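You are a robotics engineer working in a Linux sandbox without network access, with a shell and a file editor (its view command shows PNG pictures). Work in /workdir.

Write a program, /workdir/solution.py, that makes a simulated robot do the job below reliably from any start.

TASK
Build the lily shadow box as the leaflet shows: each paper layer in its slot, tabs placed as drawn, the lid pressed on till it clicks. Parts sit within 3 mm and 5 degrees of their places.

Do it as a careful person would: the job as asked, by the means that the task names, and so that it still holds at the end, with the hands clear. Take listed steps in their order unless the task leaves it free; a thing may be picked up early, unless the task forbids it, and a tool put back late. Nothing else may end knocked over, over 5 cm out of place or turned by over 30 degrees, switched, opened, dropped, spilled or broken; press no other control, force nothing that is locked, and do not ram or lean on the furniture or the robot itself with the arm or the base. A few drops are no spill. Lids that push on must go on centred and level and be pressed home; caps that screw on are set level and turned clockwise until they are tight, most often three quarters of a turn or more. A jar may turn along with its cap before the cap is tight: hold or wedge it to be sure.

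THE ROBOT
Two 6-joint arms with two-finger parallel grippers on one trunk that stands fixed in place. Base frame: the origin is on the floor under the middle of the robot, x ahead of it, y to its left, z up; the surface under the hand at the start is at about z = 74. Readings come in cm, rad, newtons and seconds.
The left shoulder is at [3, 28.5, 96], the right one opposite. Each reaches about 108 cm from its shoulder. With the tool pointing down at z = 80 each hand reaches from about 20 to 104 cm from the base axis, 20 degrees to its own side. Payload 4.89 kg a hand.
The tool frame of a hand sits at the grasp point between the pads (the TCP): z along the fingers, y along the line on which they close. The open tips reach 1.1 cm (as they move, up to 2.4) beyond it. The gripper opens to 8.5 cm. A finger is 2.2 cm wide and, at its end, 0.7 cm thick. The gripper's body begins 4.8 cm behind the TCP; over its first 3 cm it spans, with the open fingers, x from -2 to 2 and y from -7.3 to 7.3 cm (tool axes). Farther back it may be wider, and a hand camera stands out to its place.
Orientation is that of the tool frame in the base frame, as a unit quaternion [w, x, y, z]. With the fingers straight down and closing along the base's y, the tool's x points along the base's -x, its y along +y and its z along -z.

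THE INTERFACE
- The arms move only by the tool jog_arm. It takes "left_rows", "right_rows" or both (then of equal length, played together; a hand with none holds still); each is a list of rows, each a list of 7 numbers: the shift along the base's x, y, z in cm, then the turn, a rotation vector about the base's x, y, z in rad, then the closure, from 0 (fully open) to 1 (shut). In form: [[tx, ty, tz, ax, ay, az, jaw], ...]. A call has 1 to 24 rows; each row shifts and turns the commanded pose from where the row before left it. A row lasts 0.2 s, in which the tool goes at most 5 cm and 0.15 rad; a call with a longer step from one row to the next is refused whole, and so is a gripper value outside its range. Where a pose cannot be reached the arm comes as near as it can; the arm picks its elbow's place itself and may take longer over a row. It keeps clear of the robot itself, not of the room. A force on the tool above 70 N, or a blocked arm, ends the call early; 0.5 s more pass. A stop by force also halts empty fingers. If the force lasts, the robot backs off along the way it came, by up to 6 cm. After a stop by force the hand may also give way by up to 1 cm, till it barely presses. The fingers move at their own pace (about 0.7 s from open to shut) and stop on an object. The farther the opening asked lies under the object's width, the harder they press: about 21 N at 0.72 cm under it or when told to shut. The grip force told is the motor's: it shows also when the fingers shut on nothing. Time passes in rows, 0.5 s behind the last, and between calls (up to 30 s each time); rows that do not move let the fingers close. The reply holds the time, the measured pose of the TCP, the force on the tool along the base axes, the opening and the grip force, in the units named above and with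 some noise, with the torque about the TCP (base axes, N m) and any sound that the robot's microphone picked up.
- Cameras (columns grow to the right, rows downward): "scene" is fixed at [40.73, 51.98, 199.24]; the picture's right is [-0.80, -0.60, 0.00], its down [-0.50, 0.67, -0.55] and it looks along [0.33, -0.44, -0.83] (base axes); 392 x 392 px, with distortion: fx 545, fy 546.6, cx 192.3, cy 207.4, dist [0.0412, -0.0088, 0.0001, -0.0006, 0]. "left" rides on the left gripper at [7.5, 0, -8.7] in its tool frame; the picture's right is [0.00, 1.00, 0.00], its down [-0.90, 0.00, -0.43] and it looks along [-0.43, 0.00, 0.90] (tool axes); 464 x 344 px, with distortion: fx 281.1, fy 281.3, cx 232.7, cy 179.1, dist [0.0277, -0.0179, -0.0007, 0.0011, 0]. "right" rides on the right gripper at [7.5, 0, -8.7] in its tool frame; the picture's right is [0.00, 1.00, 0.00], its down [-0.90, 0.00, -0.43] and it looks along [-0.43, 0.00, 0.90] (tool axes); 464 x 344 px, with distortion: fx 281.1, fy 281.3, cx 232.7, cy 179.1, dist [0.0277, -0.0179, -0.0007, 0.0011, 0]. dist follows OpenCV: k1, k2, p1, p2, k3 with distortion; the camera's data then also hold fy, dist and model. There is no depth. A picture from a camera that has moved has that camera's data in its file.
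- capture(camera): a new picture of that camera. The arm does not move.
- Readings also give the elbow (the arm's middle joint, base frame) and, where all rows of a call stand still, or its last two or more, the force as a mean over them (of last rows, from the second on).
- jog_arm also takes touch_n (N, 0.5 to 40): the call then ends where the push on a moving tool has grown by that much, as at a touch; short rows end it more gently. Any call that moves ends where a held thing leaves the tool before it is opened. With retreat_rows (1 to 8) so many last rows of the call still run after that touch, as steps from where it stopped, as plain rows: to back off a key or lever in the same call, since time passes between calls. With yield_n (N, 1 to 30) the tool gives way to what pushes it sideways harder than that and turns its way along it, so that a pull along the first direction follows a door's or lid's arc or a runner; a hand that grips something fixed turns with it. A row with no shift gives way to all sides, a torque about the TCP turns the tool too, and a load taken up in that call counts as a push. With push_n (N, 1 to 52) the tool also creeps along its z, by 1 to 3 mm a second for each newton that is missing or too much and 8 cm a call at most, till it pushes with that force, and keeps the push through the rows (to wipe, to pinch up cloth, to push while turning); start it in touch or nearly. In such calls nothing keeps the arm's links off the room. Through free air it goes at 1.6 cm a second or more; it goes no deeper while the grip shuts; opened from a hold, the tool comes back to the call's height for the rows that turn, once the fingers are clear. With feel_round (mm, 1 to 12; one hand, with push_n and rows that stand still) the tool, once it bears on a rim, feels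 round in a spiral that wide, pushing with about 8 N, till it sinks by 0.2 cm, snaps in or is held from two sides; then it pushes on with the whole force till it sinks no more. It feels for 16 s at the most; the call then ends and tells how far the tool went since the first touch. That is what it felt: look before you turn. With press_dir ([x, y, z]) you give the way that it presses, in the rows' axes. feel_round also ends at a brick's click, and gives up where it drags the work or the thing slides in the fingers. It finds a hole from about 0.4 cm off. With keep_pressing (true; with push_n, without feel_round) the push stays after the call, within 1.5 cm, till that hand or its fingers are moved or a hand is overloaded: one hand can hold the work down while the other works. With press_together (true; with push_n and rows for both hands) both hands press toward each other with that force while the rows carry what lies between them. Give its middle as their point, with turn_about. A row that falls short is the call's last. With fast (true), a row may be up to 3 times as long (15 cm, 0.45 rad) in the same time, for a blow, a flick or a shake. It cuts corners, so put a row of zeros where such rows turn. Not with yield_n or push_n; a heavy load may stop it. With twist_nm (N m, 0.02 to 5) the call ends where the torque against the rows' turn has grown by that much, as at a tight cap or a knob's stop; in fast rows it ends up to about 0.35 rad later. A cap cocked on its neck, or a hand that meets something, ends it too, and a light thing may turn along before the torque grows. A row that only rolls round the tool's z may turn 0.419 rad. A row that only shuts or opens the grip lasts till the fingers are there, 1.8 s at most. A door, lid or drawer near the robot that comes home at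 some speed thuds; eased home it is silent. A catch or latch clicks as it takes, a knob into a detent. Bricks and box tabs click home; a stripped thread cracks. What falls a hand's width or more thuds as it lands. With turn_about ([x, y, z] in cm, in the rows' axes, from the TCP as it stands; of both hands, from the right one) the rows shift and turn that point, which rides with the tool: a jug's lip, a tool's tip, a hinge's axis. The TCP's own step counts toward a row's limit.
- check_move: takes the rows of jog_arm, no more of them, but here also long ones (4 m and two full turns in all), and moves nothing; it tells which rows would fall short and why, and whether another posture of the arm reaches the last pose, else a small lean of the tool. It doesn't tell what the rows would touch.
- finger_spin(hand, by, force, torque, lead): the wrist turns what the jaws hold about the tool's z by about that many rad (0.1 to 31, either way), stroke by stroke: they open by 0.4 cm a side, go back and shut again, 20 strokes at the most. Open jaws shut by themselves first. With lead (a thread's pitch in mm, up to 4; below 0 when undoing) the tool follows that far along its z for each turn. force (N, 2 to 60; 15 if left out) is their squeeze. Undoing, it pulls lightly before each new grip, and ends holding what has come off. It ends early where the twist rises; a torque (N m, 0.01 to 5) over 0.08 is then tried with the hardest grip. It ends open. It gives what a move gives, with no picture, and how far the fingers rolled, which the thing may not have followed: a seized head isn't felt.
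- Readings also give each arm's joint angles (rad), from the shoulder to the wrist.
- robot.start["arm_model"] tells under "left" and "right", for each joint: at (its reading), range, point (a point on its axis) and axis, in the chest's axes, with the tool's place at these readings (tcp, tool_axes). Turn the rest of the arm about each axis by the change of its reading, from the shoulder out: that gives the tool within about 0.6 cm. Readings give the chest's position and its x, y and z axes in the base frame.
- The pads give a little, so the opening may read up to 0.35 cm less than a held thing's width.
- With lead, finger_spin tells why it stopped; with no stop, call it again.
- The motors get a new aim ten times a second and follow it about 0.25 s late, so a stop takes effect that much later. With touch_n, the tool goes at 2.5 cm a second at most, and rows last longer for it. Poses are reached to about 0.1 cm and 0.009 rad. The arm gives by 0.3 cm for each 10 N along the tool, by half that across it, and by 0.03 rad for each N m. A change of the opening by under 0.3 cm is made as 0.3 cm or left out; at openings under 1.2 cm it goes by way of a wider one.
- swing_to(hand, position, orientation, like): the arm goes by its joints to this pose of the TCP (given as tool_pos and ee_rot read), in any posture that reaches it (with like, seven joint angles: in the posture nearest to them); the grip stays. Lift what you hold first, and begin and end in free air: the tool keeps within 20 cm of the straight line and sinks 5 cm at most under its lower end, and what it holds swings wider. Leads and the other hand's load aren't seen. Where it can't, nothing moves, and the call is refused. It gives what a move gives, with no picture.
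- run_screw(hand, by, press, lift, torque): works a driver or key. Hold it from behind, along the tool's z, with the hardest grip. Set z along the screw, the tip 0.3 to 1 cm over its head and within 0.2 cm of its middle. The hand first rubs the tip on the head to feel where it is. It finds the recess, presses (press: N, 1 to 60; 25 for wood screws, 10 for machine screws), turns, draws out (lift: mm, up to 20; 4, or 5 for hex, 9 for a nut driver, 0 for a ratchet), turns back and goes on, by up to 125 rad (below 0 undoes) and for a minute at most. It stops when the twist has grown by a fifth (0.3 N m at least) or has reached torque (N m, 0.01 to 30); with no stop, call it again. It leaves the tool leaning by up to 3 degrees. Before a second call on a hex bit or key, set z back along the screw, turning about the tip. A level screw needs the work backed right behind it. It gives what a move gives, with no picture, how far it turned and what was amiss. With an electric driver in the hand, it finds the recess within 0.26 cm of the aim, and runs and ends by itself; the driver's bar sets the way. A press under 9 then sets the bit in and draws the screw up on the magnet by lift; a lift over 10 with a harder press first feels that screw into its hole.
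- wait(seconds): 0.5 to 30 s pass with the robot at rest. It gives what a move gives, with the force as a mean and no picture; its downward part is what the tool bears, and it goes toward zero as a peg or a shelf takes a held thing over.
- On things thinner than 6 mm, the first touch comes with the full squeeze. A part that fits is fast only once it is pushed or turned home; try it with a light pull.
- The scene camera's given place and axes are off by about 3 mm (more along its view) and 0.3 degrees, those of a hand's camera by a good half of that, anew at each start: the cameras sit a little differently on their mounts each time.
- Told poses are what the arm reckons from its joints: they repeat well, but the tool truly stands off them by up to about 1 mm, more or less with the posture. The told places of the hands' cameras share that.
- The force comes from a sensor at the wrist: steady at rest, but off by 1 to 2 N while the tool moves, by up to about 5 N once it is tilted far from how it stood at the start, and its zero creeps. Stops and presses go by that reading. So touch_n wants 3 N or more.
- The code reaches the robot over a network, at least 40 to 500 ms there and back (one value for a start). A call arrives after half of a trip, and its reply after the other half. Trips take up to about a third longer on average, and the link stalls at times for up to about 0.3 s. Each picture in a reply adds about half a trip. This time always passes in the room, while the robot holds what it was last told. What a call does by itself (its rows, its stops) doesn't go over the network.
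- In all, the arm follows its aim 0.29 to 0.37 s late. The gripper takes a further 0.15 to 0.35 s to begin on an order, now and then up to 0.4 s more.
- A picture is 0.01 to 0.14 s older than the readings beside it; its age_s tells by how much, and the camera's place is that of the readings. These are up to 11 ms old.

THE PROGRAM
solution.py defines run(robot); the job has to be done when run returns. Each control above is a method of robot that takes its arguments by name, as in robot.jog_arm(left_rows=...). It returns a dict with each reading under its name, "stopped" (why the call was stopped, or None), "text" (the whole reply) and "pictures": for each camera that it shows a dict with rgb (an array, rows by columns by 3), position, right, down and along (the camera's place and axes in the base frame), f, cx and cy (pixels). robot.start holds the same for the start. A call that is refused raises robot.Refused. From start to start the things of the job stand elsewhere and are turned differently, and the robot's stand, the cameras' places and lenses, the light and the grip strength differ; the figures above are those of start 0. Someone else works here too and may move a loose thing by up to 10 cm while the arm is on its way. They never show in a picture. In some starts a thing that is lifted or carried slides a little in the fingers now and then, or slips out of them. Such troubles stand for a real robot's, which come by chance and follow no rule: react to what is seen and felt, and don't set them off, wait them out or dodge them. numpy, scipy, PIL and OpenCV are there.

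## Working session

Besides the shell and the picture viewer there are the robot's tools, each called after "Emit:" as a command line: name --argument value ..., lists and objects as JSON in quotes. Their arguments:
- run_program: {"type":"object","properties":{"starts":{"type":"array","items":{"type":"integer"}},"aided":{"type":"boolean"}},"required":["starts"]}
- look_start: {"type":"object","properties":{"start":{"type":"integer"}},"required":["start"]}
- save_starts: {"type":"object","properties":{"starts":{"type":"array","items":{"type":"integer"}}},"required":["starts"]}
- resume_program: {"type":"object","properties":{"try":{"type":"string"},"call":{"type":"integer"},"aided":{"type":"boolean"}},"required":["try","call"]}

Start 0 reads:
time_s: 0.0
left_tool_pos: [53.09, 17.79, 110.24]
left_ee_rot: [-0.001, 0.0, 1.0, 0.0]
left_contact_force: [0.0, 0.0, 0.0]
left_moment: [0.0, 0.0, 0.0]
left_grip_width: 8.51
left_grasp_force: 0.0
left_joint angles: [0.218, 0.054, 0.0, 1.62, 1.672, 1.571, 0.218]
left_elbow: [8.1, 40.78, 138.4]
right_tool_pos: [61.43, -35.31, 111.18]
right_ee_rot: [0.0, 0.0, 1.0, 0.0]
right_contact_force: [0.0, 0.0, 0.0]
right_moment: [0.0, 0.0, 0.0]
right_grip_width: 8.51
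right_grasp_force: 0.1
right_joint angles: [-0.122, 0.12, 0.0, 1.522, 1.642, 1.571, -0.12]
right_elbow: [11.1, -41.91, 138.2]
chest position: [0.02, -0.02, 96.01]
chest axes: [[1.0, 0.0, 0.0], [0.0, 1.0, 0.0], [0.0, 0.0, 1.0]]
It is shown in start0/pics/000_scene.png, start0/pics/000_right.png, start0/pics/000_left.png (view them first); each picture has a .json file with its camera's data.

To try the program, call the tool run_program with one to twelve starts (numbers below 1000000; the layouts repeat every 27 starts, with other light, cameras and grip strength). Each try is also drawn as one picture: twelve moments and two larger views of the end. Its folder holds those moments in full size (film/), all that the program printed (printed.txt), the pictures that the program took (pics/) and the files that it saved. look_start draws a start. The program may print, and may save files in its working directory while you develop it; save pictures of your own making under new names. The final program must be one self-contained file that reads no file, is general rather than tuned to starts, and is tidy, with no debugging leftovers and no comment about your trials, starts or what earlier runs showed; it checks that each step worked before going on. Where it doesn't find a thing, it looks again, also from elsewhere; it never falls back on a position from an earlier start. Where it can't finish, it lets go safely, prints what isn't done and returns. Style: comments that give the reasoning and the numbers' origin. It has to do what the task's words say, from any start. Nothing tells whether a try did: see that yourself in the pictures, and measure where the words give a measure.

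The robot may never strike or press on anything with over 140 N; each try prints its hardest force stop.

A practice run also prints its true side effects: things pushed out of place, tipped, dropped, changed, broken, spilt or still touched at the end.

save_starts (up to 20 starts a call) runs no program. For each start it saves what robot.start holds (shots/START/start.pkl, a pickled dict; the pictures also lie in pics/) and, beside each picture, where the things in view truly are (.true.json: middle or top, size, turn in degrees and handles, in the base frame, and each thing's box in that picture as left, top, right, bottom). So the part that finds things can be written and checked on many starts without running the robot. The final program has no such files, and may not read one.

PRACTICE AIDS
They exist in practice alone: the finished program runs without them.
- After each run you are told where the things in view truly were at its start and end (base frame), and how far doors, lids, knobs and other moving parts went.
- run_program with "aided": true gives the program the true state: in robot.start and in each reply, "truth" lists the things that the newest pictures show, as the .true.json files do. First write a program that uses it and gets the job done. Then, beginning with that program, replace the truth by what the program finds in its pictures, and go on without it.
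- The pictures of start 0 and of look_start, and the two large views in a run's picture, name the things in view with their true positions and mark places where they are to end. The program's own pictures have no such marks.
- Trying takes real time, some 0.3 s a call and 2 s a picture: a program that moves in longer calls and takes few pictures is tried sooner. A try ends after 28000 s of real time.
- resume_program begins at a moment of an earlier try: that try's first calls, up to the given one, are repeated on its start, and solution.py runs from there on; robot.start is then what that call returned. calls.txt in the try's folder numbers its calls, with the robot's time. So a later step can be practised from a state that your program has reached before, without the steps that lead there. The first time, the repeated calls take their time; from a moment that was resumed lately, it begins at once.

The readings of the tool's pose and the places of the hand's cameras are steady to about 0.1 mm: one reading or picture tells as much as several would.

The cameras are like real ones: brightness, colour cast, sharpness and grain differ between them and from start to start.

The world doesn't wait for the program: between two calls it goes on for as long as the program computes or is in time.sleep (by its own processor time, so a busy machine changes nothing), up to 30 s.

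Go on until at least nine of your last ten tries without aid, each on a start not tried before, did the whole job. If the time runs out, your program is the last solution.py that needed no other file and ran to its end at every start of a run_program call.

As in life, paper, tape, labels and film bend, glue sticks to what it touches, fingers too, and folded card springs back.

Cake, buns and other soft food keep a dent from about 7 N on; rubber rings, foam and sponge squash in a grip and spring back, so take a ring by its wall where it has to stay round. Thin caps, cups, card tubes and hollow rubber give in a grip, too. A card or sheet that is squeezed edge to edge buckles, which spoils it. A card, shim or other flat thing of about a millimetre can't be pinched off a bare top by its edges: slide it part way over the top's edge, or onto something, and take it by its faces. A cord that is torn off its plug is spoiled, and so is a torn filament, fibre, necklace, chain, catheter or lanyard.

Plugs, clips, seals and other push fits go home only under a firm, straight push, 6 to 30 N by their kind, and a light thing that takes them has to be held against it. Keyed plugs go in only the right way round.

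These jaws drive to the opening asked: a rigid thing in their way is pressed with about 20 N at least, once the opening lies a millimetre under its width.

```bash
cd /workdir; ls -laR . | head -50; cat start0/pics/*.json
```

```text
.:
total 16
drwxr-xr-x  4 agent agent 4096 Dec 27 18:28 .
drwxr-xr-x 22 root  root  4096 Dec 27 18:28 ..
drwxr-xr-x  2 agent agent 4096 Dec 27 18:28 pics
drwxr-xr-x  3 agent agent 4096 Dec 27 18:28 start0

./pics:
total 8
drwxr-xr-x 2 agent agent 4096 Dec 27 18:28 .
drwxr-xr-x 4 agent agent 4096 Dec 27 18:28 ..

./start0:
total 12
drwxr-xr-x 3 agent agent 4096 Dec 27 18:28 .
drwxr-xr-x 4 agent agent 4096 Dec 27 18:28 ..
drwxr-xr-x 2 agent agent 4096 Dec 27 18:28 pics

./start0/pics:
total 704
drwxr-xr-x 2 agent agent   4096 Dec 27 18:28 .
drwxr-xr-x 3 agent agent   4096 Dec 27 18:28 ..
-rw-r--r-- 1 agent agent    272 Jan  1  1970 000_left.json
-rw-r--r-- 1 agent agent 196115 Jan  1  1970 000_left.png
-rw-r--r-- 1 agent agent    272 Jan  1  1970 000_right.json
-rw-r--r-- 1 agent agent 232605 Jan  1  1970 000_right.png
-rw-r--r-- 1 agent agent    276 Jan  1  1970 000_scene.json
-rw-r--r-- 1 agent agent 267750 Jan  1  1970 000_scene.png
{"position": [45.7, 17.85, 118.93], "right": [-0.0001, 1.0, 0.0012], "down": [0.9027, -0.0004, 0.4302], "along": [0.4302, 0.0011, -0.9027], "f": 281.1, "cx": 232.7, "cy": 179.1, "fy": 281.3, "dist": [0.0277, -0.0179, -0.0007, 0.0011, 0], "model": "radial", "age_s": 0.028}{"position": [53.99, -35.32, 120.05], "right": [0.0004, 1.0, 0.0006], "down": [0.9021, -0.0007, 0.4315], "along": [0.4315, 0.0005, -0.9021], "f": 281.1, "cx": 232.7, "cy": 179.1, "fy": 281.3, "dist": [0.0277, -0.0179, -0.0007, 0.0011, 0], "model": "radial", "age_s": 0.04}{"position": [40.73, 51.98, 199.24], "right": [-0.7983, -0.6023, 0.0], "down":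 [-0.5028, 0.6664, -0.5505], "along": [0.3316, -0.4395, -0.8348], "f": 545.0, "cx": 192.3, "cy": 207.4, "fy": 546.6, "dist": [0.0412, -0.0088, 0.0001, -0.0006, 0], "model": "radial", "age_s": 0.126}
```

View /workdir/start0/pics/000_scene.png

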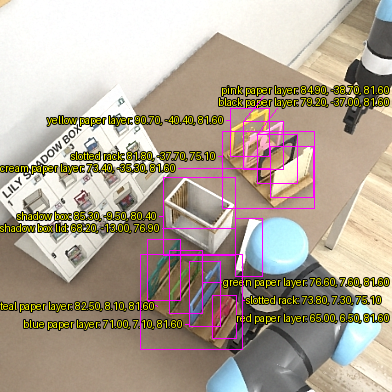

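View /workdir/start0/pics/000_right.png

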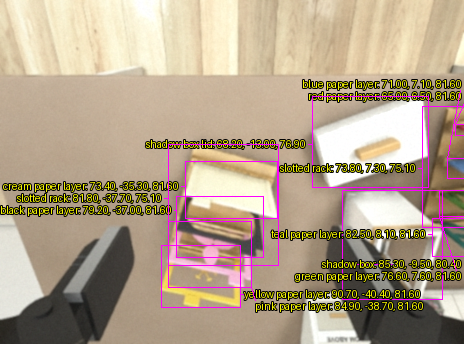

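View /workdir/start0/pics/000_left.png

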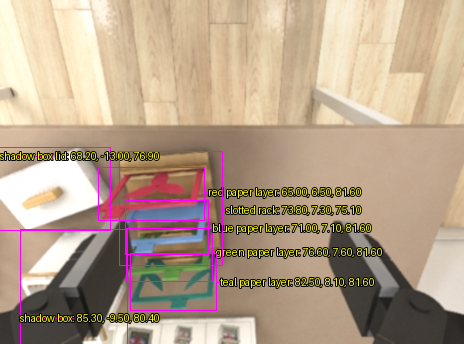

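Emit:
save_starts --starts '[0,1,2,3,4,5,6,7,8,9,10,11,12,13,14,15,16,17,18,19]'

```text
shots/0: start.pkl, pics/000_scene.true.json, pics/000_right.true.json, pics/000_left.true.json
shots/1: start.pkl, pics/000_scene.true.json, pics/000_right.true.json, pics/000_left.true.json
shots/2: start.pkl, pics/000_scene.true.json, pics/000_right.true.json, pics/000_left.true.json
shots/3: start.pkl, pics/000_scene.true.json, pics/000_right.true.json, pics/000_left.true.json
shots/4: start.pkl, pics/000_scene.true.json, pics/000_right.true.json, pics/000_left.true.json
shots/5: start.pkl, pics/000_scene.true.json, pics/000_right.true.json, pics/000_left.true.json
shots/6: start.pkl, pics/000_scene.true.json, pics/000_right.true.json, pics/000_left.true.json
shots/7: start.pkl, pics/000_scene.true.json, pics/000_right.true.json, pics/000_left.true.json
shots/8: start.pkl, pics/000_scene.true.json, pics/000_right.true.json, pics/000_left.true.json
shots/9: start.pkl, pics/000_scene.true.json, pics/000_right.true.json, pics/000_left.true.json
shots/10: start.pkl, pics/000_scene.true.json, pics/000_right.true.json, pics/000_left.true.json
shots/11: start.pkl, pics/000_scene.true.json, pics/000_right.true.json, pics/000_left.true.json
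shots/12: start.pkl, pics/000_scene.true.json, pics/000_right.true.json, pics/000_left.true.json
shots/13: start.pkl, pics/000_scene.true.json, pics/000_right.true.json, pics/000_left.true.json
shots/14: start.pkl, pics/000_scene.true.json, pics/000_right.true.json, pics/000_left.true.json
shots/15: start.pkl, pics/000_scene.true.json, pics/000_right.true.json, pics/000_left.true.json
shots/16: start.pkl, pics/000_scene.true.json, pics/000_right.true.json, pics/000_left.true.json
shots/17: start.pkl, pics/000_scene.true.json, pics/000_right.true.json, pics/000_left.true.json
shots/18: start.pkl, pics/000_scene.true.json, pics/000_right.true.json, pics/000_left.true.json
shots/19: start.pkl, pics/000_scene.true.json, pics/000_right.true.json, pics/000_left.true.json
```

Emit:
look_start --start 1

```text
time_s: 0.0
left_tool_pos: [58.04, 28.04, 111.39]
left_ee_rot: [0.0, 0.001, 1.0, 0.0]
left_contact_force: [0.0, 0.0, 0.0]
left_moment: [0.0, 0.0, 0.0]
left_grip_width: 8.53
left_grasp_force: 0.1
left_joint angles: [0.01, 0.073, 0.0, 1.569, 1.641, 1.571, 0.009]
left_elbow: [9.1, 41.33, 138.39]
right_tool_pos: [54.08, -14.71, 111.84]
right_ee_rot: [-0.001, 0.0, 1.0, 0.0]
right_contact_force: [0.0, 0.0, 0.0]
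right_moment: [0.0, 0.0, 0.0]
right_grip_width: 8.53
right_grasp_force: 0.0
right_joint angles: [0.271, 0.106, 0.0, 1.52, 1.627, 1.571, 0.271]
right_elbow: [10.21, -40.09, 138.3]
chest position: [0.0, -0.01, 95.99]
chest axes: [[1.0, 0.0, 0.0], [0.0, 1.0, 0.0], [0.0, 0.0, 1.0]]
pictures: runs/002_start1/pics/000_scene.png, runs/002_start1/pics/000_right.png, runs/002_start1/pics/000_left.png
```

```bash
cd /workdir; cat shots/0/pics/000_scene.true.json; echo; cat shots/1/pics/000_scene.true.json; ls shots/0/pics; python -c "
import pickle
d=pickle.load(open('shots/0/start.pkl','rb'))
for k,v in d.items():
    if k=='pictures':
        for c,p in v.items(): print(c,{a:(b.shape if hasattr(b,'shape') and a=='rgb' else b) for a,b in p.items()})
    else: print(k,repr(v))
"; nproc; free -g; python -V; pip list 2>/dev/null
```

```text
{"time_s": 0.0, "things": [{"name": "shadow box", "centre": [85.3, -9.5, 80.4], "size": [15.7, 9.5, 12.8], "yaw": -177.0, "tilt": 0, "foot_top_z": [74.0, 86.8], "box": [163, 177, 235, 255]}, {"name": "black paper layer", "centre": [79.2, -37.0, 81.6], "size": [13.2, 0.4, 13.6], "yaw": -106.0, "tilt": 2, "foot_top_z": [74.8, 88.4], "box": [257, 134, 297, 183]}, {"name": "green paper layer", "centre": [76.6, 7.6, 81.6], "size": [13.2, 0.4, 13.6], "yaw": -85.0, "tilt": 2, "foot_top_z": [74.8, 88.4], "box": [169, 250, 202, 313]}, {"name": "yellow paper layer", "centre": [90.7, -40.4, 81.6], "size": [13.2, 0.4, 13.6], "yaw": -106.0, "tilt": 2, "foot_top_z": [74.8, 88.4], "box": [230, 108, 269, 156]}, {"name": "red paper layer", "centre": [65.0, 6.5, 81.6], "size": [13.2, 0.4, 13.6], "yaw": -85.0, "tilt": 2, "foot_top_z": [74.8, 88.4], "box": [212, 295, 236, 338]}, {"name": "pink paper layer", "centre": [84.9, -38.7, 81.6], "size": [13.2, 0.4, 13.6],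 "yaw": -106.0, "tilt": 2, "foot_top_z": [74.8, 88.4], "box": [243, 121, 283, 169]}, {"name": "teal paper layer", "centre": [82.5, 8.1, 81.6], "size": [13.2, 0.4, 13.6], "yaw": -85.0, "tilt": 2, "foot_top_z": [74.8, 88.4], "box": [147, 239, 180, 300]}, {"name": "blue paper layer", "centre": [71.0, 7.1, 81.6], "size": [13.2, 0.4, 13.6], "yaw": -85.0, "tilt": 2, "foot_top_z": [74.8, 88.4], "box": [189, 261, 220, 326]}, {"name": "cream paper layer", "centre": [73.4, -35.3, 81.6], "size": [13.2, 0.4, 13.6], "yaw": -106.0, "tilt": 2, "foot_top_z": [74.8, 88.4], "box": [270, 146, 313, 197]}, {"name": "shadow box lid", "centre": [68.2, -13.0, 76.9], "size": [15.7, 9.5, 5.8], "yaw": -69.0, "tilt": 0, "foot_top_z": [74.0, 79.8], "box": [235, 218, 262, 276]}, {"name": "slotted rack", "centre": [81.8, -37.7, 75.1], "size": [15.0, 23.0, 2.2], "yaw": -106.0, "tilt": 0, "foot_top_z": [74.0, 76.2], "box": [222, 131, 314, 208]}, {"name": "slotted rack", "centre": [73.8, 7.3, 75.1], "size": [15.0, 23.0, 2.2], "yaw": -85.0, "tilt": 0, "foot_top_z": [74.0, 76.2], "box": [140, 254, 242, 349]}]}
{"time_s": 0.0, "things": [{"name": "shadow box", "centre": [89.9, -4.8, 80.4], "size": [15.7, 9.5, 12.8], "yaw": -112.0, "tilt": 0, "foot_top_z": [74.0, 86.8], "box": [208, 173, 271, 265]}, {"name": "black paper layer", "centre": [73.9, -27.5, 81.6], "size": [13.2, 0.4, 13.6], "yaw": -74.0, "tilt": 2, "foot_top_z": [74.8, 88.4], "box": [211, 274, 280, 360]}, {"name": "green paper layer", "centre": [77.7, 25.9, 81.6], "size": [13.2, 0.4, 13.6], "yaw": -118.0, "tilt": 2, "foot_top_z": [74.8, 88.4], "box": [120, 135, 129, 199]}, {"name": "yellow paper layer", "centre": [85.4, -24.2, 81.6], "size": [13.2, 0.4, 13.6], "yaw": -74.0, "tilt": 2, "foot_top_z": [74.8, 88.4], "box": [248, 241, 317, 317]}, {"name":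 "red paper layer", "centre": [67.5, 31.3, 81.6], "size": [13.2, 0.4, 13.6], "yaw": -118.0, "tilt": 2, "foot_top_z": [74.8, 88.4], "box": [72, 144, 82, 201]}, {"name": "pink paper layer", "centre": [79.6, -25.9, 81.6], "size": [13.2, 0.4, 13.6], "yaw": -74.0, "tilt": 2, "foot_top_z": [74.8, 88.4], "box": [230, 255, 299, 338]}, {"name": "teal paper layer", "centre": [83.0, 23.1, 81.6], "size": [13.2, 0.4, 13.6], "yaw": -118.0, "tilt": 2, "foot_top_z": [74.8, 88.4], "box": [145, 134, 152, 198]}, {"name": "blue paper layer", "centre": [72.8, 28.5, 81.6], "size": [13.2, 0.4, 13.6], "yaw": -118.0, "tilt": 2, "foot_top_z": [74.8, 88.4], "box": [99, 136, 107, 201]}, {"name": "cream paper layer", "centre": [68.1, -29.2, 81.6], "size": [13.2, 0.4, 13.6], "yaw": -74.0, "tilt": 2, "foot_top_z": [74.8, 88.4], "box": [189, 297, 258, 385]}, {"name": "shadow box lid", "centre": [67.8, 4.2, 76.9], "size": [15.7, 9.5, 5.8], "yaw": 115.0, "tilt": 0, "foot_top_z": [74.0, 79.8], "box": [88, 218, 172, 281]}, {"name": "slotted rack", "centre": [75.3, 27.2, 75.1], "size": [15.0, 23.0, 2.2], "yaw": -118.0, "tilt": 0, "foot_top_z": [74.0, 76.2], "box": [68, 167, 162, 211]}]}000_left.json
000_left.png
000_left.true.json
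000_right.json
000_right.png
000_right.true.json
000_scene.json
000_scene.png
000_scene.true.json
stopped None
text 'time_s: 0.0\nleft_tool_pos: [53.09, 17.79, 110.24]\nleft_ee_rot: [-0.001, 0.0, 1.0, 0.0]\nleft_contact_force: [0.0, 0.0, 0.0]\nleft_moment: [0.0, 0.0, 0.0]\nleft_grip_width: 8.51\nleft_grasp_force: 0.0\nleft_joint angles: [0.218, 0.054, 0.0, 1.62, 1.672, 1.571, 0.218]\nleft_elbow: [8.1, 40.78, 138.4]\nright_tool_pos: [61.43, -35.31, 111.18]\nright_ee_rot: [0.0, 0.0, 1.0, 0.0]\nright_contact_force: [0.0, 0.0, 0.0]\nright_moment: [0.0, 0.0, 0.0]\nright_grip_width: 8.51\nright_grasp_force: 0.1\nright_joint angles: [-0.122, 0.12, 0.0, 1.522, 1.642, 1.571, -0.12]\nright_elbow: [11.1, -41.91, 138.2]\nchest position: [0.02, -0.02, 96.01]\nchest axes: [[1.0, 0.0, 0.0], [0.0, 1.0, 0.0], [0.0, 0.0, 1.0]]'
time_s 0.0
left_tool_pos [53.09, 17.79, 110.24]
left_ee_rot [-0.001, 0.0, 1.0, 0.0]
left_contact_force [0.0, 0.0, 0.0]
left_moment [0.0, 0.0, 0.0]
left_grip_width 8.51
left_grasp_force 0.0
left_joint angles [0.218, 0.054, 0.0, 1.62, 1.672, 1.571, 0.218]
left_elbow [8.1, 40.78, 138.4]
right_tool_pos [61.43, -35.31, 111.18]
right_ee_rot [0.0, 0.0, 1.0, 0.0]
right_contact_force [0.0, 0.0, 0.0]
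right_moment [0.0, 0.0, 0.0]
right_grip_width 8.51
right_grasp_force 0.1
right_joint angles [-0.122, 0.12, 0.0, 1.522, 1.642, 1.571, -0.12]
right_elbow [11.1, -41.91, 138.2]
chest position [0.02, -0.02, 96.01]
chest axes [[1.0, 0.0, 0.0], [0.0, 1.0, 0.0], [0.0, 0.0, 1.0]]
scene {'position': array([ 40.73,  51.98, 199.24]), 'right': array([-0.7983, -0.6023,  0.    ]), 'down': array([-0.5028,  0.6664, -0.5505]), 'along': array([ 0.3316, -0.4395, -0.8348]), 'f': 545.0, 'cx': 192.3, 'cy': 207.4, 'fy': 546.6, 'dist': array([ 0.0412, -0.0088,  0.0001, -0.0006,  0.    ]), 'model': 'radial', 'age_s': 0.126, 'rgb': (392, 392, 3)}
right {'position': array([ 53.99, -35.32, 120.05]), 'right': array([4.e-04, 1.e+00, 6.e-04]), 'down': array([ 9.021e-01, -7.000e-04,  4.315e-01]), 'along': array([ 4.315e-01,  5.000e-04, -9.021e-01]), 'f': 281.1, 'cx': 232.7, 'cy': 179.1, 'fy': 281.3, 'dist': array([ 0.0277, -0.0179, -0.0007,  0.0011,  0.    ]), 'model': 'radial', 'age_s': 0.04, 'rgb': (344, 464, 3)}
left {'position': array([ 45.7 ,  17.85, 118.93]), 'right': array([-1.0e-04,  1.0e+00,  1.2e-03]), 'down': array([ 9.027e-01, -4.000e-04,  4.302e-01]), 'along': array([ 0.4302,  0.0011, -0.9027]), 'f': 281.1, 'cx': 232.7, 'cy': 179.1, 'fy': 281.3, 'dist': array([ 0.0277, -0.0179, -0.0007,  0.0011,  0.    ]), 'model': 'radial', 'age_s': 0.028, 'rgb': (344, 464, 3)}
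arm_model {'left': {'at': [0.21886, 0.05376, 0.0, 1.61932, 1.67168, 1.57062, 0.21869], 'range': [[-2.96706, 2.96706], [-1.65806, 1.95477], [0.0, 0.0], [0.03491, 2.86234], [-1.15192, 4.76475], [-2.96706, 2.96706], [-3.05433, 3.05433]], 'point': [[6.0, 42.0, 0.0], [3.0, 28.53, 0.0], [3.0, 28.53, 0.0], [8.08, 40.82, 42.44], [46.14, 32.36, 38.44], [43.38, 19.96, 38.44], [53.13, 17.79, 28.43]], 'axis': [[0.0, 0.0, -1.0], [0.2171, 0.9761, 0.0], [0.0, 0.0, 0.0], [0.2171, 0.9761, 0.0], [-0.2171, -0.9761, 0.0], [0.9761, -0.2171, -0.0012], [0.0012, 0.0, 1.0]], 'slides': [False, False, False, False, False, False, False], 'tcp': [53.12, 17.79, 14.23], 'tool_axes': [[-1.0, 0.0001, 0.0012], [0.0001, 1.0, 0.0], [-0.0012, 0.0, -1.0]]}, 'right': {'at': [-0.122, 0.12043, 0.0, 1.52228, 1.6427, 1.57132, -0.1213], 'range': [[-2.96706, 2.96706], [-1.65806, 1.95477], [0.0, 0.0], [0.03491, 2.86234], [-1.15192, 4.76475], [-2.96706, 2.96706], [-3.05433, 3.05433]], 'point': [[6.0, -42.0, 0.0], [7.68, -28.3, 0.0], [7.68, -28.3, 0.0], [11.15, -41.93, 42.19], [49.96, -46.68, 39.38], [51.5, -34.08, 39.38], [61.43, -35.3, 29.38]], 'axis': [[0.0, 0.0, 1.0], [0.1216, 0.9926, 0.0], [0.0, 0.0, 0.0], [0.1216, 0.9926, 0.0], [-0.1216, -0.9926, 0.0], [-0.9926, 0.1216, -0.0002], [0.0001, -0.0005, -1.0]], 'slides': [False, False, False, False, False, False, False], 'tcp': [61.43, -35.31, 15.18], 'tool_axes': [[-1.0, 0.0007, -0.0001], [0.0007, 1.0, -0.0005], [0.0001, -0.0005, -1.0]]}}
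2
               total        used        free      shared  buff/cache   available
Mem:               3           0           3           0           0           3
Swap:              0           0           0
Python 3.13.15
```

View /workdir/runs/002_start1/pics/000_scene.png

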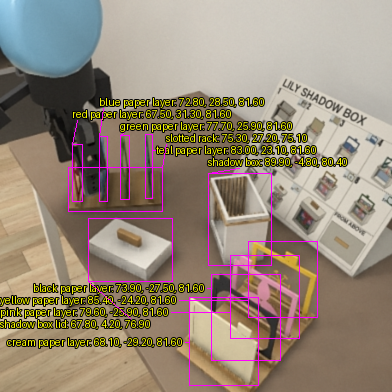

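Emit:
save_starts --starts '[20,21,22,23,24,25,26,27,28,29,30,31,32,33,34,35,36,37,38,39]'

```text
shots/20: start.pkl, pics/000_scene.true.json, pics/000_right.true.json, pics/000_left.true.json
shots/21: start.pkl, pics/000_scene.true.json, pics/000_right.true.json, pics/000_left.true.json
shots/22: start.pkl, pics/000_scene.true.json, pics/000_right.true.json, pics/000_left.true.json
shots/23: start.pkl, pics/000_scene.true.json, pics/000_right.true.json, pics/000_left.true.json
shots/24: start.pkl, pics/000_scene.true.json, pics/000_right.true.json, pics/000_left.true.json
shots/25: start.pkl, pics/000_scene.true.json, pics/000_right.true.json, pics/000_left.true.json
shots/26: start.pkl, pics/000_scene.true.json, pics/000_right.true.json, pics/000_left.true.json
shots/27: start.pkl, pics/000_scene.true.json, pics/000_right.true.json, pics/000_left.true.json
shots/28: start.pkl, pics/000_scene.true.json, pics/000_right.true.json, pics/000_left.true.json
shots/29: start.pkl, pics/000_scene.true.json, pics/000_right.true.json, pics/000_left.true.json
shots/30: start.pkl, pics/000_scene.true.json, pics/000_right.true.json, pics/000_left.true.json
shots/31: start.pkl, pics/000_scene.true.json, pics/000_right.true.json, pics/000_left.true.json
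shots/32: start.pkl, pics/000_scene.true.json, pics/000_right.true.json, pics/000_left.true.json
shots/33: start.pkl, pics/000_scene.true.json, pics/000_right.true.json, pics/000_left.true.json
shots/34: start.pkl, pics/000_scene.true.json, pics/000_right.true.json, pics/000_left.true.json
shots/35: start.pkl, pics/000_scene.true.json, pics/000_right.true.json, pics/000_left.true.json
shots/36: start.pkl, pics/000_scene.true.json, pics/000_right.true.json, pics/000_left.true.json
shots/37: start.pkl, pics/000_scene.true.json, pics/000_right.true.json, pics/000_left.true.json
shots/38: start.pkl, pics/000_scene.true.json, pics/000_right.true.json, pics/000_left.true.json
shots/39: start.pkl, pics/000_scene.true.json, pics/000_right.true.json, pics/000_left.true.json
```

```bash
cd /workdir; mkdir -p dev view; cat > dev/survey.py <<'E'
import json,pickle,numpy as np,cv2,sys
for s in range(40):
    d=pickle.load(open(f'shots/{s}/start.pkl','rb'))
    T={}
    for c in ['scene','left','right']:
        for t in json.load(open(f'shots/{s}/pics/000_{c}.true.json'))['things']:
            T[(t['name'],tuple(t['centre']))]=t
    f=lambda t:'(%.0f,%.0f,%.1f y%d)'%(*t['centre'],t['yaw'])
    out=[]
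    for n in ['shadow box','shadow box lid','slotted rack']:
        out+= [n[-4:]+f(t) for k,t in T.items() if k[0]==n]
    L=sorted([t for k,t in T.items() if 'layer' in k[0]],key=lambda t:(t['centre'][1]>[x for k,x in T.items() if k[0]=='shadow box'][0]['centre'][1],t['centre'][0]))
    print(s,' '.join(out),' '.join(t['name'].split()[0]+('' if 1 else '') for t in L),set(t['yaw'] for t in L), np.round(d['pictures']['scene']['position']), set(tuple(t['size']) for t in T.values()) if s<0 else '')
ims=[pickle.load(open(f'shots/{s}/start.pkl','rb'))['pictures']['scene']['rgb'] for s in range(27)]
for k in range(3):
    I=ims[k*9:k*9+9]
    cv2.imwrite(f'view/scenes{k}.png',np.vstack([np.hstack(I[i*3:i*3+3]) for i in range(3)])[...,::-1])
E
python dev/survey.py
```

```text
0  box(85,-10,80.4 y-177)  lid(68,-13,76.9 y-69) rack(82,-38,75.1 y-106) rack(74,7,75.1 y-85) cream black pink yellow red blue green teal {-85.0, -106.0} [ 41.  52. 199.] 
1  box(90,-5,80.4 y-112)  lid(68,4,76.9 y115) rack(75,27,75.1 y-118) cream black pink yellow red blue green teal {-118.0, -74.0} [ 40. -64. 145.] 
2  box(87,2,80.4 y-95)  lid(70,6,76.9 y-61) rack(74,-22,75.1 y-98) cream black pink yellow red blue green teal {-71.0, -98.0} [ 48. -63. 137.] 
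3  box(92,-7,80.4 y-143)  lid(84,9,76.9 y-171) rack(79,26,75.1 y-85) cream black pink yellow red blue green teal {-96.0, -85.0} [ 59. -51. 163.] 
4  box(89,2,80.4 y97)  lid(73,-4,76.9 y81) rack(74,-26,75.1 y-80) rack(83,27,75.1 y-95) cream black pink yellow red blue green teal {-80.0, -95.0} [ 47. -48. 160.] 
5  box(89,-4,80.4 y84)  lid(72,-16,76.9 y-96) rack(79,-35,75.1 y-94) cream black pink yellow red blue green teal {-111.0, -94.0} [ 63.  63. 142.] 
6  box(77,-3,80.4 y84)  lid(70,-19,76.9 y-6) rack(82,19,75.1 y-109) cream black pink yellow red blue green teal {-101.0, -109.0} [ 76. -83. 139.] 
7  box(88,-6,80.4 y113)  lid(70,1,76.9 y-147) cream black pink yellow red blue green teal {-116.0, -73.0} [ 66.  55. 161.] 
8  box(85,15,80.4 y-129)  lid(67,17,76.9 y-108) rack(81,38,75.1 y-100) rack(79,-20,75.1 y-101) cream black pink yellow red blue green teal {-101.0, -100.0} [ 54. -56. 148.] 
9  box(87,5,80.4 y162)  lid(67,15,76.9 y-75) rack(78,-18,75.1 y-122) rack(90,25,75.1 y-96) cream black pink yellow red blue green teal {-96.0, -122.0} [ 35. -57. 187.] 
10  box(84,-8,80.4 y103)  lid(67,-4,76.9 y-89) cream black pink yellow red blue green teal {-127.0, -97.0} [ 42. -80. 196.] 
11  box(88,-5,80.4 y-95)  lid(73,-2,76.9 y-3) rack(76,-27,75.1 y-116) rack(75,19,75.1 y-55) cream black pink yellow red blue green teal {-55.0, -116.0} [ -7.  62. 223.] 
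12  box(96,-8,80.4 y-33)  lid(73,-4,76.9 y72) rack(80,23,75.1 y-109) cream black pink yellow red blue green teal {-96.0, -109.0} [ 61. -53. 168.] 
13  box(93,5,80.4 y60)  lid(74,3,76.9 y-102) cream black pink yellow red blue green teal {-101.0, -122.0} [ 53. -64. 159.] 
14  box(92,4,80.4 y-113)  lid(68,8,76.9 y-103) rack(82,-20,75.1 y-58) cream black pink yellow red blue green teal {-88.0, -58.0} [ 32.  66. 181.] 
15  box(92,-2,80.4 y156)  lid(70,-1,76.9 y-175) rack(77,-24,75.1 y-99) rack(74,17,75.1 y-77) cream black pink yellow red blue green teal {-77.0, -99.0} [ 42.  90. 167.] 
16  box(84,-7,80.4 y69)  lid(69,0,76.9 y-79) cream black pink yellow red blue green teal {-76.0, -84.0} [ 59. -67. 153.] 
17  box(89,4,80.4 y87)  lid(72,-0,76.9 y136) rack(77,29,75.1 y-88) cream black pink yellow red blue green teal {-88.0, -94.0} [ 50. -60. 193.] 
18  box(89,-0,80.4 y34)  lid(70,-6,76.9 y-120) rack(79,-28,75.1 y-102) cream black pink yellow red blue green teal {-102.0, -76.0} [ 62. -67. 150.] 
19  box(82,-1,80.4 y-93)  lid(67,2,76.9 y-112) rack(88,22,75.1 y-85) cream black pink yellow red blue green teal {-94.0, -85.0} [ 29. -60. 176.] 
20  box(91,-6,80.4 y151)  lid(69,-8,76.9 y179) rack(86,-30,75.1 y-70) cream black pink yellow red blue green teal {-70.0, -84.0} [ 47.  57. 150.] 
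21  box(87,3,80.4 y-4)  lid(68,7,76.9 y-64) rack(78,-26,75.1 y-84) cream black pink yellow red blue green teal {-84.0, -105.0} [ 67.  63. 159.] 
22  box(89,7,80.4 y57)  lid(70,7,76.9 y-53) rack(88,39,75.1 y-72) cream black pink yellow red blue green teal {-104.0, -72.0} [ 28. -51. 176.] 
23  box(98,-3,80.4 y-12)  lid(73,-7,76.9 y171) rack(78,21,75.1 y-74) rack(77,-23,75.1 y-91) cream black pink yellow red blue green teal {-91.0, -74.0} [ 51. -50. 162.] 
24  box(88,11,80.4 y51)  lid(70,-5,76.9 y-86) cream black pink yellow red blue green teal {-90.0} [ 61.  75. 150.] 
25  box(90,6,80.4 y149)  lid(73,5,76.9 y91) cream black pink yellow red blue green teal {-93.0, -75.0} [ 72. -44. 163.] 
26  box(92,5,80.4 y-30)  lid(72,7,76.9 y-170) rack(76,-20,75.1 y-113) rack(75,24,75.1 y-93) cream black pink yellow red blue green teal {-93.0, -113.0} [ 53.  75. 142.] 
27  box(85,-10,80.4 y-177)  lid(68,-13,76.9 y-69) rack(82,-38,75.1 y-106) rack(74,7,75.1 y-85) cream black pink yellow red blue green teal {-85.0, -106.0} [ 61.  56. 154.] 
28  box(90,-5,80.4 y-112)  lid(68,4,76.9 y115) rack(76,-27,75.1 y-74) cream black pink yellow red blue green teal {-118.0, -74.0} [ 31.  72. 188.] 
29  box(87,2,80.4 y-95)  lid(70,6,76.9 y-61) rack(84,34,75.1 y-71) rack(74,-22,75.1 y-98) cream black pink yellow red blue green teal {-71.0, -98.0} [ 58. -42. 164.] 
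30  box(92,-7,80.4 y-143)  lid(84,9,76.9 y-171) rack(79,26,75.1 y-85) cream black pink yellow red blue green teal {-96.0, -85.0} [ 14. -75. 224.] 
31  box(89,2,80.4 y97)  lid(73,-4,76.9 y81) rack(83,27,75.1 y-95) cream black pink yellow red blue green teal {-80.0, -95.0} [ 35. -93. 146.] 
32  box(89,-4,80.4 y84)  lid(72,-16,76.9 y-96) rack(88,19,75.1 y-111) rack(79,-35,75.1 y-94) cream black pink yellow red blue green teal {-111.0, -94.0} [ 57.  52. 149.] 
33  box(77,-3,80.4 y84)  lid(70,-19,76.9 y-6) rack(74,-38,75.1 y-101) cream black pink yellow red blue green teal {-101.0, -109.0} [ 63. -84. 146.] 
34  box(88,-6,80.4 y113)  lid(70,1,76.9 y-147) rack(83,-27,75.1 y-73) cream black pink yellow red blue green teal {-116.0, -73.0} [ 54.  47. 167.] 
35  box(85,15,80.4 y-129)  lid(67,17,76.9 y-108) rack(79,-20,75.1 y-101) rack(81,38,75.1 y-100) cream black pink yellow red blue green teal {-101.0, -100.0} [ 59.  16. 181.] 
36  box(87,5,80.4 y162)  lid(67,15,76.9 y-75) rack(90,25,75.1 y-96) rack(78,-18,75.1 y-122) cream black pink yellow red blue green teal {-96.0, -122.0} [ 62. -46. 160.] 
37  box(84,-8,80.4 y103)  lid(67,-4,76.9 y-89) cream black pink yellow red blue green teal {-127.0, -97.0} [ 49. -72. 184.] 
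38  box(88,-5,80.4 y-95)  lid(73,-2,76.9 y-3) rack(76,-27,75.1 y-116) cream black pink yellow red blue green teal {-55.0, -116.0} [ 56. -60. 163.] 
39  box(96,-8,80.4 y-33)  lid(73,-4,76.9 y72) rack(80,23,75.1 y-109) cream black pink yellow red blue green teal {-96.0, -109.0} [ 49.  68. 146.] 
```

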